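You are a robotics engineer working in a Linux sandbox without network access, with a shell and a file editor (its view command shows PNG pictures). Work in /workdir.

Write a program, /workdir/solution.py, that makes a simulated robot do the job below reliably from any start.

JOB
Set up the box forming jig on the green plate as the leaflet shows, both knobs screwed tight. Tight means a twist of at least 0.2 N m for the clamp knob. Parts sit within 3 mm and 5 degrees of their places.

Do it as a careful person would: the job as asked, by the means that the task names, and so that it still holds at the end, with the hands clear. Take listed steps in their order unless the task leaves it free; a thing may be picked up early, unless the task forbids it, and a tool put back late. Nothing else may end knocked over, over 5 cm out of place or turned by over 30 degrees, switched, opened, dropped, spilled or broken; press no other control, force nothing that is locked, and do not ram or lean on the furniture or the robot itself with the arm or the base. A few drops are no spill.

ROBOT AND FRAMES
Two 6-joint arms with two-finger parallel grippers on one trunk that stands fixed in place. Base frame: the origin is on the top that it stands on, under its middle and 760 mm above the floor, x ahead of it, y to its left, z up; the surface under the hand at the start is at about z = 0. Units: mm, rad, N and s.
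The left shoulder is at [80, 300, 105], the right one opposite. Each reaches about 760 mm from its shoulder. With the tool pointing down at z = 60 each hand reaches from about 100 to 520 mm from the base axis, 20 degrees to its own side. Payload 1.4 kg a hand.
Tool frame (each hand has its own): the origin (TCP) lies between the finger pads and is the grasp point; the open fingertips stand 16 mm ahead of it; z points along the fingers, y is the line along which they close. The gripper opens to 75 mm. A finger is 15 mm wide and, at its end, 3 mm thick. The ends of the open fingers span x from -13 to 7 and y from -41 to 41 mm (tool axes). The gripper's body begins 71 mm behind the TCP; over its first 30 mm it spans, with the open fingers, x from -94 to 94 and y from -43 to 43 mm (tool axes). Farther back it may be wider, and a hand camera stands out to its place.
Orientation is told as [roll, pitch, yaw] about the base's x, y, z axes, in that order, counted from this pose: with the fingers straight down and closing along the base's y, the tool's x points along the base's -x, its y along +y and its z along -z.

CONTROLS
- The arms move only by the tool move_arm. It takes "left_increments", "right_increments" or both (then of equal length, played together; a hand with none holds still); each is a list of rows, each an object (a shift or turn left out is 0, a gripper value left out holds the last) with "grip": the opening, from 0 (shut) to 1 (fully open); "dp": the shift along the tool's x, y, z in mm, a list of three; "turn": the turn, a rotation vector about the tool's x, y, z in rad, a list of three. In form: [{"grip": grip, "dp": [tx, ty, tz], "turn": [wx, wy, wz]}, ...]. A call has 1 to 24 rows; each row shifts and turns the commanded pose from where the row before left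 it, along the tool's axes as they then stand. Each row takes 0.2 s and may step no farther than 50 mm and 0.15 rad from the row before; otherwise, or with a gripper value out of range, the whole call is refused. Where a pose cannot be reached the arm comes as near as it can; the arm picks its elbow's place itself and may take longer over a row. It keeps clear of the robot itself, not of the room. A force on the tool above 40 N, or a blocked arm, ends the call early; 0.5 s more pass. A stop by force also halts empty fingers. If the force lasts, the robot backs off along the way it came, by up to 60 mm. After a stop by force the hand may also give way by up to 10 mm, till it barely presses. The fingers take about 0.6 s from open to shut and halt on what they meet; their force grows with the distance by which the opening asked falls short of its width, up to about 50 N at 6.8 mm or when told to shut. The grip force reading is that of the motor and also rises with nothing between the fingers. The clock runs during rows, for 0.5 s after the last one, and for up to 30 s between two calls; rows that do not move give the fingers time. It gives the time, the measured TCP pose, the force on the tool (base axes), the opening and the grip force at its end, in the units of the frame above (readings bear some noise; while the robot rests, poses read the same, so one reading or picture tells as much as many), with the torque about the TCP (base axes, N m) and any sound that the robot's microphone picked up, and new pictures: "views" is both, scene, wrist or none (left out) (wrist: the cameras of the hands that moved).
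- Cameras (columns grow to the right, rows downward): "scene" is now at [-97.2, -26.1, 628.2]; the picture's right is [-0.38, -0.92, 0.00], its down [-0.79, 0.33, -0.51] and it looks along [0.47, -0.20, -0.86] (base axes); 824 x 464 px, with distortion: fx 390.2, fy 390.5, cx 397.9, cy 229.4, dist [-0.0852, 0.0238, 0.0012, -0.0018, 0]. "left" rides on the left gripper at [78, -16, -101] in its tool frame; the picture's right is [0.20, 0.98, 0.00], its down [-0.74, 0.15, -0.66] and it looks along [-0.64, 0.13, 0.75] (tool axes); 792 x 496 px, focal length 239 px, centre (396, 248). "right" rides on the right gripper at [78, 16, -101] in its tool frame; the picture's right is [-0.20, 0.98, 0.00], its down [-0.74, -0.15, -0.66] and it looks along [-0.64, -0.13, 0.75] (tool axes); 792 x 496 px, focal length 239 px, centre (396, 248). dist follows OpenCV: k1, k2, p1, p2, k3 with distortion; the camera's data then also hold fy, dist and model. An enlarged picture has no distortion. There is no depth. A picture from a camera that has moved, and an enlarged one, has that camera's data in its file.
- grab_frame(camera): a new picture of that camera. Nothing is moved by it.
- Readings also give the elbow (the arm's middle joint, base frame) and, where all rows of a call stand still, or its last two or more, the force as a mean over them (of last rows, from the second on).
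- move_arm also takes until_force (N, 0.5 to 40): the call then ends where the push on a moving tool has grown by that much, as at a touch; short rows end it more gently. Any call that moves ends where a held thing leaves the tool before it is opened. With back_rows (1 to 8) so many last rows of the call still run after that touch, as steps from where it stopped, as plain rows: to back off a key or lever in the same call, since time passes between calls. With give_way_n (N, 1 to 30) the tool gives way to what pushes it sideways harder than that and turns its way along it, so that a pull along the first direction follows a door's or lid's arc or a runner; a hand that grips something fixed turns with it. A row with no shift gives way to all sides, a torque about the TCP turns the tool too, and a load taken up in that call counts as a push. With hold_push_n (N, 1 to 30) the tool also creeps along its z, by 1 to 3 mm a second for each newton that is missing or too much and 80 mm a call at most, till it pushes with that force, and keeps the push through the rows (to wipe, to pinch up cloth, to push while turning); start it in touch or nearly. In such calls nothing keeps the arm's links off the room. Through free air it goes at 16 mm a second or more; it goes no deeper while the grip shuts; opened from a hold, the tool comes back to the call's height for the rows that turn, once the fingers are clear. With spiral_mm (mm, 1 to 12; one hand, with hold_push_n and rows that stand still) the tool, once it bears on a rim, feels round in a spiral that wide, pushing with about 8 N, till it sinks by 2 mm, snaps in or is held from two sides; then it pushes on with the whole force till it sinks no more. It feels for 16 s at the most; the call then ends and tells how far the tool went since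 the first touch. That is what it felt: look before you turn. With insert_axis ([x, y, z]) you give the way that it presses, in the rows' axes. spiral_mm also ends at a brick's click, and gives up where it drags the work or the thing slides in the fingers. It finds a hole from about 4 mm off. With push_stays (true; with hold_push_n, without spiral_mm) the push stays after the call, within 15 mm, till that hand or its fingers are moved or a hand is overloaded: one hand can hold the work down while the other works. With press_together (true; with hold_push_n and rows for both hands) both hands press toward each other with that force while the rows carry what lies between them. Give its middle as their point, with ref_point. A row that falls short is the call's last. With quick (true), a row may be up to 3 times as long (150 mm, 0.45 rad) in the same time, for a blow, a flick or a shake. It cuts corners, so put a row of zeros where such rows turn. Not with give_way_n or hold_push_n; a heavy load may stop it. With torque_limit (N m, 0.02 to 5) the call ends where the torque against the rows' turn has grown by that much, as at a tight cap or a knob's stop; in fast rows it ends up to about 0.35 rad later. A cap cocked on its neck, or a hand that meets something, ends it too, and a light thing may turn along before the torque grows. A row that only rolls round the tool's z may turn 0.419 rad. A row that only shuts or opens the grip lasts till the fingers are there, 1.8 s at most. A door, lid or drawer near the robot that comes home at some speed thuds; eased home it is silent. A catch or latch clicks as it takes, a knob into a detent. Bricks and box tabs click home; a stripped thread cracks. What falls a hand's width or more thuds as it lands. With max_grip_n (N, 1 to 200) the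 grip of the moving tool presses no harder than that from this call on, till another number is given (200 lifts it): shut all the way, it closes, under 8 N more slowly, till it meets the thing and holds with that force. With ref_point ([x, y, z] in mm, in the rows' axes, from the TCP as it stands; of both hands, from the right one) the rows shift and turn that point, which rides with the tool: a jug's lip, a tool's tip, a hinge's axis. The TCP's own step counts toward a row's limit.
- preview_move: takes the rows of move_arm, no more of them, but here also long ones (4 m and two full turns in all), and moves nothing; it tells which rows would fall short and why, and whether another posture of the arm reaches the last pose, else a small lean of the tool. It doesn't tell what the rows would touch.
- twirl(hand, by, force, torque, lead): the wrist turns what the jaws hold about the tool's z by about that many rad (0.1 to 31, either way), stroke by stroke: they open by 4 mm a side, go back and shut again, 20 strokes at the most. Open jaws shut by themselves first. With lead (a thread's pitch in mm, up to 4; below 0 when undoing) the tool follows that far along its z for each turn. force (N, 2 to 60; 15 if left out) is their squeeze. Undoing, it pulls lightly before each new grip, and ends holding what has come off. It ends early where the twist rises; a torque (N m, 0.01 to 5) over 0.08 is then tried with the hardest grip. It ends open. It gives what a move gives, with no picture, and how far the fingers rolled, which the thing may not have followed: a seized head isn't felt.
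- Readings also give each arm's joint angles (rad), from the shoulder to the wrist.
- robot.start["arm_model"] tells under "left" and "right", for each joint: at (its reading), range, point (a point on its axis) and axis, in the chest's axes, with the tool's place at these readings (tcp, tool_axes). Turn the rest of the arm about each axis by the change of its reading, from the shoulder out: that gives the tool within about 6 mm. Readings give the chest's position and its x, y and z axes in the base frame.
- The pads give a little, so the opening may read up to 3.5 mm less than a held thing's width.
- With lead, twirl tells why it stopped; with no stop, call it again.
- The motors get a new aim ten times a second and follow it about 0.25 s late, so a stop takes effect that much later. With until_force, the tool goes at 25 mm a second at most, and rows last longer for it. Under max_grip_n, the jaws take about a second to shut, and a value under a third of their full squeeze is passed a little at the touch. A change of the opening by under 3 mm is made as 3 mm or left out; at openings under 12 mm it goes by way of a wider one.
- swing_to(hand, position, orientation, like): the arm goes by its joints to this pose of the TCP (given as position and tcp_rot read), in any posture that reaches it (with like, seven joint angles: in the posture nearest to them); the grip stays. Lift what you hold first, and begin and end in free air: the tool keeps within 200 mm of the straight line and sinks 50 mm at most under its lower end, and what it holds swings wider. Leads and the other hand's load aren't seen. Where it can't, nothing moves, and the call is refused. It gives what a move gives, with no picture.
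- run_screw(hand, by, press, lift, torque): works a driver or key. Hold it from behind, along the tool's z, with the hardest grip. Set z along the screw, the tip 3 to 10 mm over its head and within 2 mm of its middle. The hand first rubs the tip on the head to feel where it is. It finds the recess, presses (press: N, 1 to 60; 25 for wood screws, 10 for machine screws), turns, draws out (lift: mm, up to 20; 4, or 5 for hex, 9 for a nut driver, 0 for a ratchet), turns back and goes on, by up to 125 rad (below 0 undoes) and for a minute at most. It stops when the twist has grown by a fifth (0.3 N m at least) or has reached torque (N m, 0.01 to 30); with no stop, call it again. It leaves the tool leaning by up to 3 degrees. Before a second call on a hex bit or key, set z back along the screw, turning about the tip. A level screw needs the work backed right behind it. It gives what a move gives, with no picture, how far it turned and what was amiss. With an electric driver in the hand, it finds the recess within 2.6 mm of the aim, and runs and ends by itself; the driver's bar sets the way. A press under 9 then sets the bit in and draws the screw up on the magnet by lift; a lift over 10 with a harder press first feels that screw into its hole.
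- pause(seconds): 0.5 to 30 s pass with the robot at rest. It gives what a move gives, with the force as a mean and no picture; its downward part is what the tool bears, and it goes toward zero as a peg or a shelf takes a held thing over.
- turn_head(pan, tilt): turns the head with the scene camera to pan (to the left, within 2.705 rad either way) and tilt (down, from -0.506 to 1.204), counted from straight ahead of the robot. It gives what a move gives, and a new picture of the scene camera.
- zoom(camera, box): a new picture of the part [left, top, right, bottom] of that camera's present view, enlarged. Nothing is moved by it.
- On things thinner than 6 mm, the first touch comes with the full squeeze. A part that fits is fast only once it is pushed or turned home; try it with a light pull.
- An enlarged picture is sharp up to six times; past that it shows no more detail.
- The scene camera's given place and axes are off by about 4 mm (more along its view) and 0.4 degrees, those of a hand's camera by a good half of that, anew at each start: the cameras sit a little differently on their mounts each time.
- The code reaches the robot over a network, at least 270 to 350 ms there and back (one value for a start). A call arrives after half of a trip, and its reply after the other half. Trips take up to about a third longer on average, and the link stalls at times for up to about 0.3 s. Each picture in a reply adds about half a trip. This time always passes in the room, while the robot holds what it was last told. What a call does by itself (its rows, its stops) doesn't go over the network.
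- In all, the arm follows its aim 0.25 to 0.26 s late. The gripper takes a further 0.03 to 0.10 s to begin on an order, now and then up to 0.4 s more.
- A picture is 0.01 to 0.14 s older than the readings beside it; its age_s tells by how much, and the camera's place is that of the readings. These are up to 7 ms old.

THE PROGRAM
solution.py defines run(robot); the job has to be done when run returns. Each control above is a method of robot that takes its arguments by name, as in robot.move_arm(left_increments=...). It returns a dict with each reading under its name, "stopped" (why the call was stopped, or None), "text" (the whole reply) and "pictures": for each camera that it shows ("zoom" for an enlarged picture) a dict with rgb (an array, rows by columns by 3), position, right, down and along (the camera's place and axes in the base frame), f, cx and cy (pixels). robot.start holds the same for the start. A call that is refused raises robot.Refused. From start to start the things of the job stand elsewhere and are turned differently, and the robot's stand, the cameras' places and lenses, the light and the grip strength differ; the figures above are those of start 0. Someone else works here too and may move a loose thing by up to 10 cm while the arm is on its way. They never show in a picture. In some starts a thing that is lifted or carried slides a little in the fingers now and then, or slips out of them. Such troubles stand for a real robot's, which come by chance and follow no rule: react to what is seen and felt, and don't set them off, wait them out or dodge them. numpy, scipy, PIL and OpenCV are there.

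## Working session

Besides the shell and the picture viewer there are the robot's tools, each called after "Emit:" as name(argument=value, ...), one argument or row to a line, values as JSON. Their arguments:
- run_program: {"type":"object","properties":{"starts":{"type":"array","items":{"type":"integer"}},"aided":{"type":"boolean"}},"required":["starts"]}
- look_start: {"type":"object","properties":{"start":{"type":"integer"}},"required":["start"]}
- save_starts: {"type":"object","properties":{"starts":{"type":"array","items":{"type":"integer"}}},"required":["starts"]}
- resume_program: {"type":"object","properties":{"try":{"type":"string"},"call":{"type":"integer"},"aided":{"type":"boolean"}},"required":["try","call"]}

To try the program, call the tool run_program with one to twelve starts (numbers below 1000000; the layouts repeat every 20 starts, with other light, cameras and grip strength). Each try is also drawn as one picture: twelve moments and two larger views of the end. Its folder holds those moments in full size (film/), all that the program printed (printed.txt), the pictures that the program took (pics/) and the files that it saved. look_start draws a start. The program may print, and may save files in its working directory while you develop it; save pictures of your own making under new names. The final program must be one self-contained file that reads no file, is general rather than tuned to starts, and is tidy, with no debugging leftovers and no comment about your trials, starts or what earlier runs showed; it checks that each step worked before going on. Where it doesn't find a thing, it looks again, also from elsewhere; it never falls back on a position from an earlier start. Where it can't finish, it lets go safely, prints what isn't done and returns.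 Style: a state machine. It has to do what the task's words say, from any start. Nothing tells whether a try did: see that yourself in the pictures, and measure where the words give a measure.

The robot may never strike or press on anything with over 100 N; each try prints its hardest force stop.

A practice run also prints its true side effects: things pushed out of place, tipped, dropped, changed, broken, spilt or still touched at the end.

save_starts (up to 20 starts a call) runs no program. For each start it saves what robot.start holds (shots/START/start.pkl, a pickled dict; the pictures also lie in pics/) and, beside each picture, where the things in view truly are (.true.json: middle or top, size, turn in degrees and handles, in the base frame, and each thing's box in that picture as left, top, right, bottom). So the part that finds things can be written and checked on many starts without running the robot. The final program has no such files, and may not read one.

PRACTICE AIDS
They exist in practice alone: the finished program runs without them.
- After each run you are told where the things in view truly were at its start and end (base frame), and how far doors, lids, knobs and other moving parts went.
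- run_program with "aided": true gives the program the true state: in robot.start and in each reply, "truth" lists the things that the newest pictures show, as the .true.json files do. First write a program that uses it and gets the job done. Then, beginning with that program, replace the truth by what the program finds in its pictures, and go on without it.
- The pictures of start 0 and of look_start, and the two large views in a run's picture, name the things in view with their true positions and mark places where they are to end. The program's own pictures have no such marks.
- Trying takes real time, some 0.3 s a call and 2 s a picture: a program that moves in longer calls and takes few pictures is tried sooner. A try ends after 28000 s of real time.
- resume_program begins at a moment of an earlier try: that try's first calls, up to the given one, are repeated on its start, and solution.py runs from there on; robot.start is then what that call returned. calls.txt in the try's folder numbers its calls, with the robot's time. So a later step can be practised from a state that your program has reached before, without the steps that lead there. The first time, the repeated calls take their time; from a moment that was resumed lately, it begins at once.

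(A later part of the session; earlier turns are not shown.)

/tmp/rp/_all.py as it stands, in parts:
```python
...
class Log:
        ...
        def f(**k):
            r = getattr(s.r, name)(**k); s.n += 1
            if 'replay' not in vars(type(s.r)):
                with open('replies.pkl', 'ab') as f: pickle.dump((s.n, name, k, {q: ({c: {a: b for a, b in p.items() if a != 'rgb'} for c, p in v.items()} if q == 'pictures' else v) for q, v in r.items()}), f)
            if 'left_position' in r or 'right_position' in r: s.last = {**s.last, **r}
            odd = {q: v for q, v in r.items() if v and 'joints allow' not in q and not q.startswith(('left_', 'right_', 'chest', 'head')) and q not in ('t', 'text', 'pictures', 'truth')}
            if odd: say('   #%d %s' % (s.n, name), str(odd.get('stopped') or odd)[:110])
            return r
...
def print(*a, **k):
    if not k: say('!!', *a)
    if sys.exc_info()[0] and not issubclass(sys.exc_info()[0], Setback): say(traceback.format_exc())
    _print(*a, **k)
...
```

```bash
cd /workdir; cat > dev/ends.py <<'E'
E={
141:((290,-55,-90),[(342,32,1),(342,-141,-91),(238,32,90),(238,-141,180)],[(219,-55,-90),(362,-55,-90)],(290,-55,-90),(290,-177),[(219,-55),(361,-54)]),
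144:((246,-69,9),[(340,-107,-81),(152,-30,98),(168,-134,-172),(324,-4,9)],[(234,1,9),(258,-139,9)],(247,-69,9),(368,-50),[(257,-139),(235,1)]),
146:((290,-105,-90),[(341,-18,0),(341,-191,-90),(237,-18,90),(238,-192,-180)],[(219,-105,-90),(362,-105,-90)],(289,-104,-90),(291,-228),[(219,-104),(361,-105)]),
151:((243,-157,-96),[(182,-239,174),(286,-249,-96),(304,-76,-6),(201,-66,84)],[(314,-164,-96),(172,-150,-96)],(243,-157,84),(231,-280),[(172,-150),(313,-164)]),
153:((237,-143,2),[(151,-197,-178),(323,-89,2),(148,-93,92),(326,-192,-89)],[(240,-214,-178),(235,-73,2)],(237,-143,2),(360,-139),[(239,-214),(235,-72)]),
154:((290,-155,-90),[(239,-68,90),(341,-242,-90),(341,-67,0),(238,-241,-180)],[(362,-154,-90),(219,-154,-90)],(290,-154,-90),(290,-279),[(219,-155),(361,-155)]),
142:((290,-155,-90),[(342,-68,0),(342,-241,-90),(238,-67,90),(238,-242,180)],[(219,-155,-89),(361,-154,-90)],(290,-155,90),(290,-278),[(219,-155),(361,-155)]),
145:((290,-105,-90),[(238,-18,90),(237,-191,-180),(342,-19,0),(342,-191,-90)],[(219,-105,-90),(362,-105,-90)],(290,-105,90),(291,-228),[(361,-105),(219,-105)]),
147:((290,-154,-90),[(238,-242,-179),(342,-242,-90),(237,-68,90),(341,-67,0)],[(361,-153,-90),(219,-155,-90)],(290,-154,-90),(291,-277),[(219,-155),(361,-154)]),
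149:((290,-105,-90),[(239,-18,90),(237,-192,-179),(341,-18,0),(343,-191,-90)],[(219,-105,-90),(361,-105,-90)],(289,-105,-90),(290,-229),[(219,-105),(361,-105)]),
156:((290,-155,-90),[(238,-241,-180),(342,-241,-90),(238,-68,90),(341,-68,0)],[(219,-154,-90),(361,-154,-90)],(290,-154,90),(290,-278),[(219,-154),(361,-155)]),
159:((290,-155,-90),[(342,-68,0),(342,-242,-90),(238,-69,90),(238,-242,-180)],[(219,-155,-90),(361,-155,-90)],(290,-155,-90),(290,-277),[(219,-155),(361,-155)]),
}
E
python3 dev/check.py; for d in runs/02[789]_*; do cmp -s $d/solution.py solution.py || echo "differs $d"; done; python3 - <<'E'
import cv2,glob,numpy as np
num=lambda f:int(f.split('/')[-1].split('_')[0])
ims=[]
for d in sorted(glob.glob('/workdir/runs/02[89]_*')):
    fs=sorted(glob.glob(d+'/pics/*zoom*.png'),key=num)
    im=cv2.resize(cv2.imread(fs[-2]),(400,225),interpolation=cv2.INTER_AREA); cv2.putText(im,d[-3:],(5,20),0,.7,(0,255,255),2); ims.append(im)
cv2.imwrite('/tmp/m.png',np.vstack([np.hstack(ims[i:i+4]) for i in(0,4,8)]))
ims=[]
for st in (141,145,147):
    d=glob.glob('/workdir/runs/02[89]_start%d'%st)[0]
    fs=[f for f in sorted(glob.glob(d+'/pics/*.png'),key=num) if num(f)>0]
    sc=[i for i,f in enumerate(fs) if 'scene' in f]; print(st,[num(fs[i]) for i in sc]); i=sc[1]
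    row=[cv2.resize(cv2.imread(f),(400,225),interpolation=cv2.INTER_AREA) for f in (fs[i-1],fs[i+1],fs[i+2],fs[i+3])]
    cv2.putText(row[0],str(st),(5,20),0,.7,(0,255,255),2); ims.append(np.hstack(row))
cv2.imwrite('/tmp/m2.png',np.vstack(ims))
E
```

```text
141 | blocks 1.0 mm 1 deg | fences 1.0 mm 0 deg | former 0.0 mm 0 deg | stick 1.6 mm | knobs 1.0 mm | twist steps | [7, 6]
144 | blocks 1.3 mm 1 deg | fences 0.9 mm 0 deg | former 1.0 mm 0 deg | stick 0.3 mm | knobs 0.2 mm | twist steps | [4, 6, 7]
146 | blocks 1.4 mm 0 deg | fences 1.0 mm 0 deg | former 1.4 mm 0 deg | stick 1.2 mm | knobs 1.0 mm | twist steps | [4, 4, 7, 6]
151 | blocks 1.1 mm 0 deg | fences 0.6 mm 0 deg | former 0.0 mm 0 deg | stick 0.9 mm | knobs 0.7 mm | twist steps | [6, 7]
153 | blocks 1.3 mm 1 deg | fences 1.1 mm 0 deg | former 0.0 mm 0 deg | stick 0.6 mm | knobs 0.5 mm | twist steps | [4, 7, 8]
154 | blocks 1.4 mm 0 deg | fences 1.4 mm 0 deg | former 1.0 mm 0 deg | stick 0.4 mm | knobs 0.0 mm | twist steps | [14, 8]
142 | blocks 1.0 mm 0 deg | fences 1.0 mm 1 deg | former 0.0 mm 0 deg | stick 0.6 mm | knobs 0.0 mm | twist steps | [6, 8]
145 | blocks 1.4 mm 0 deg | fences 1.0 mm 0 deg | former 0.0 mm 0 deg | stick 1.2 mm | knobs 0.0 mm | twist steps | [6, 8]
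147 | blocks 1.4 mm 1 deg | fences 1.0 mm 0 deg | former 0.0 mm 0 deg | stick 1.2 mm | knobs 1.0 mm | twist steps | [4, 7, 4]
149 | blocks 1.4 mm 1 deg | fences 0.0 mm 0 deg | former 1.0 mm 0 deg | stick 0.4 mm | knobs 0.0 mm | twist steps | [7, 6]
156 | blocks 1.0 mm 0 deg | fences 1.0 mm 0 deg | former 1.0 mm 0 deg | stick 0.6 mm | knobs 1.0 mm | twist steps | [7, 5]
159 | blocks 1.0 mm 0 deg | fences 0.0 mm 0 deg | former 0.0 mm 0 deg | stick 1.6 mm | knobs 0.0 mm | twist steps | [5, 6, 6, 4]
141 [4, 98, 528]
145 [4, 516, 581]
147 [4, 148, 709]
```

View /tmp/m.png

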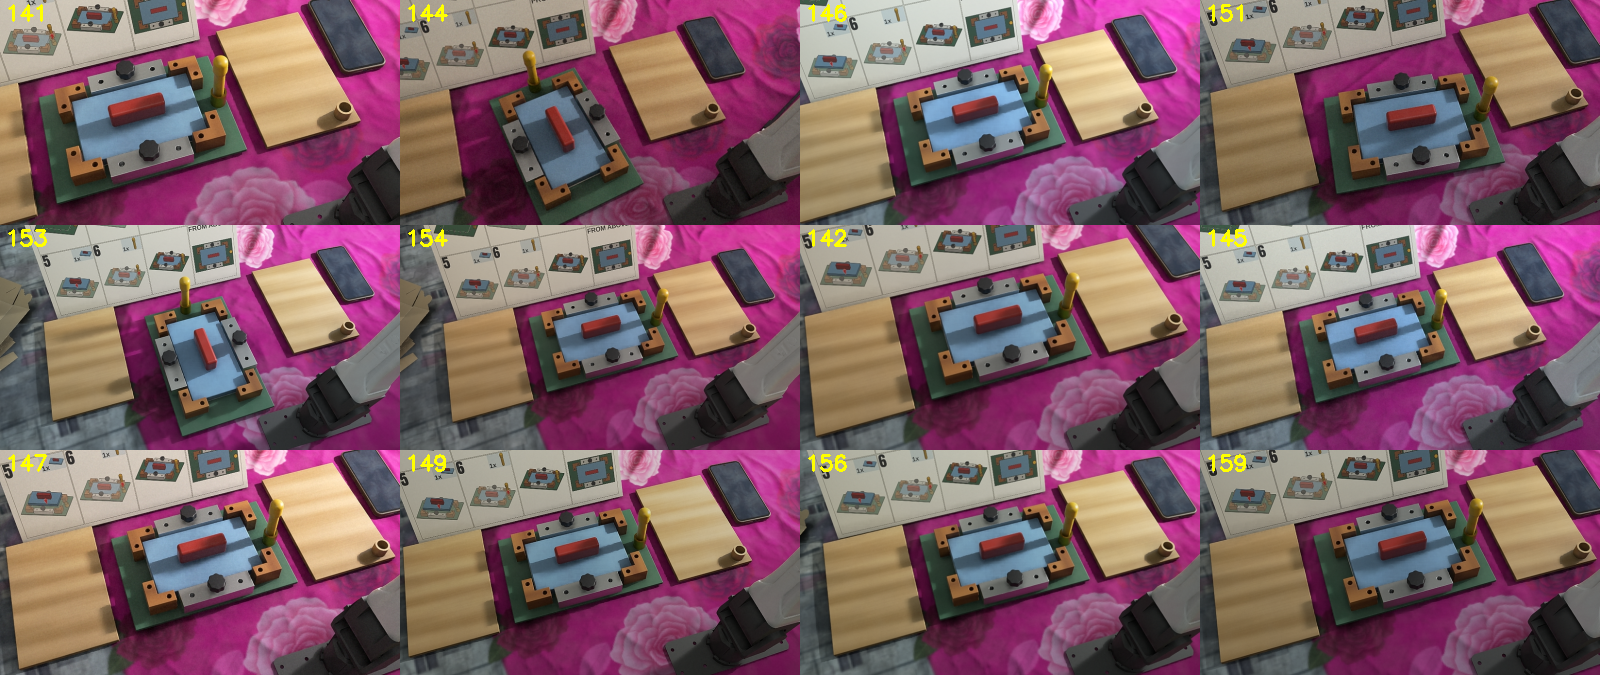

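View /tmp/m2.png

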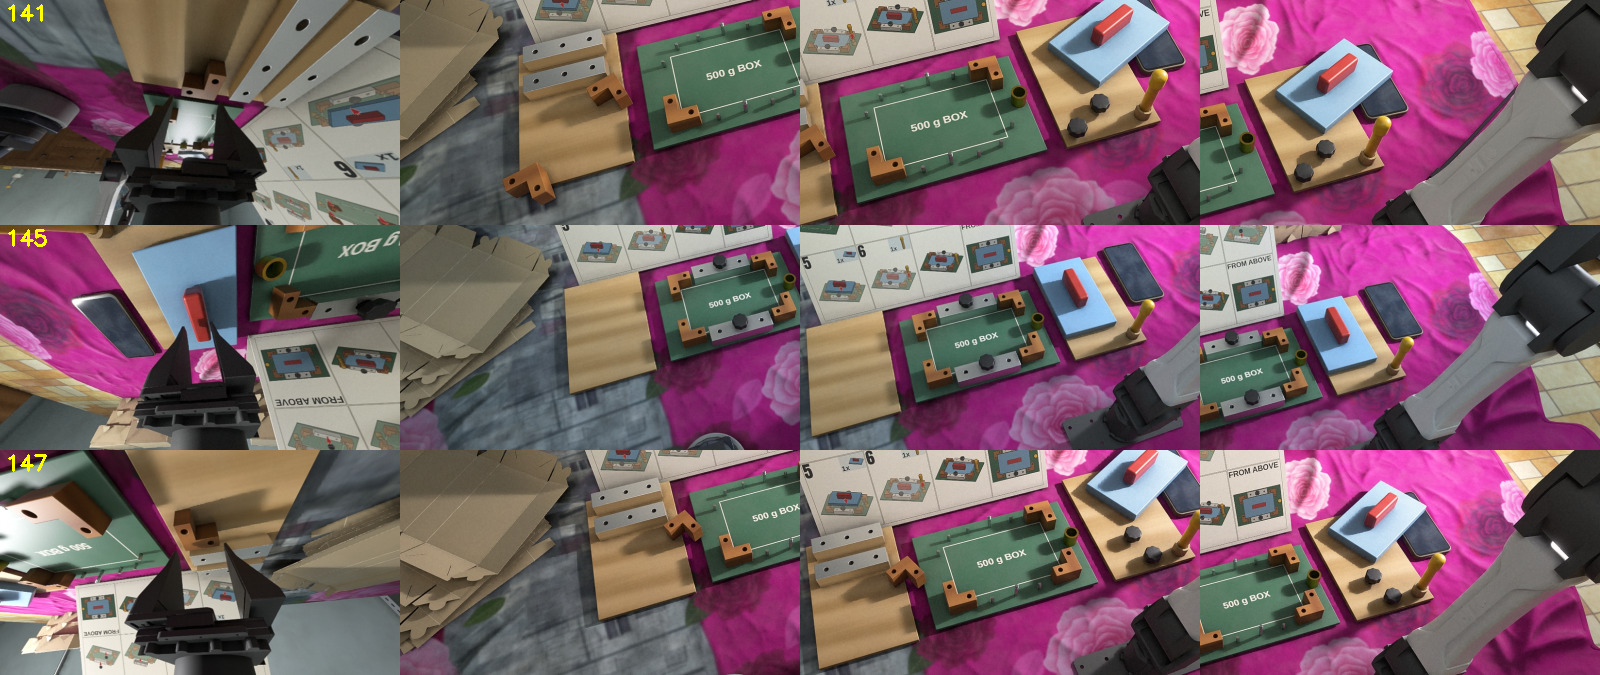

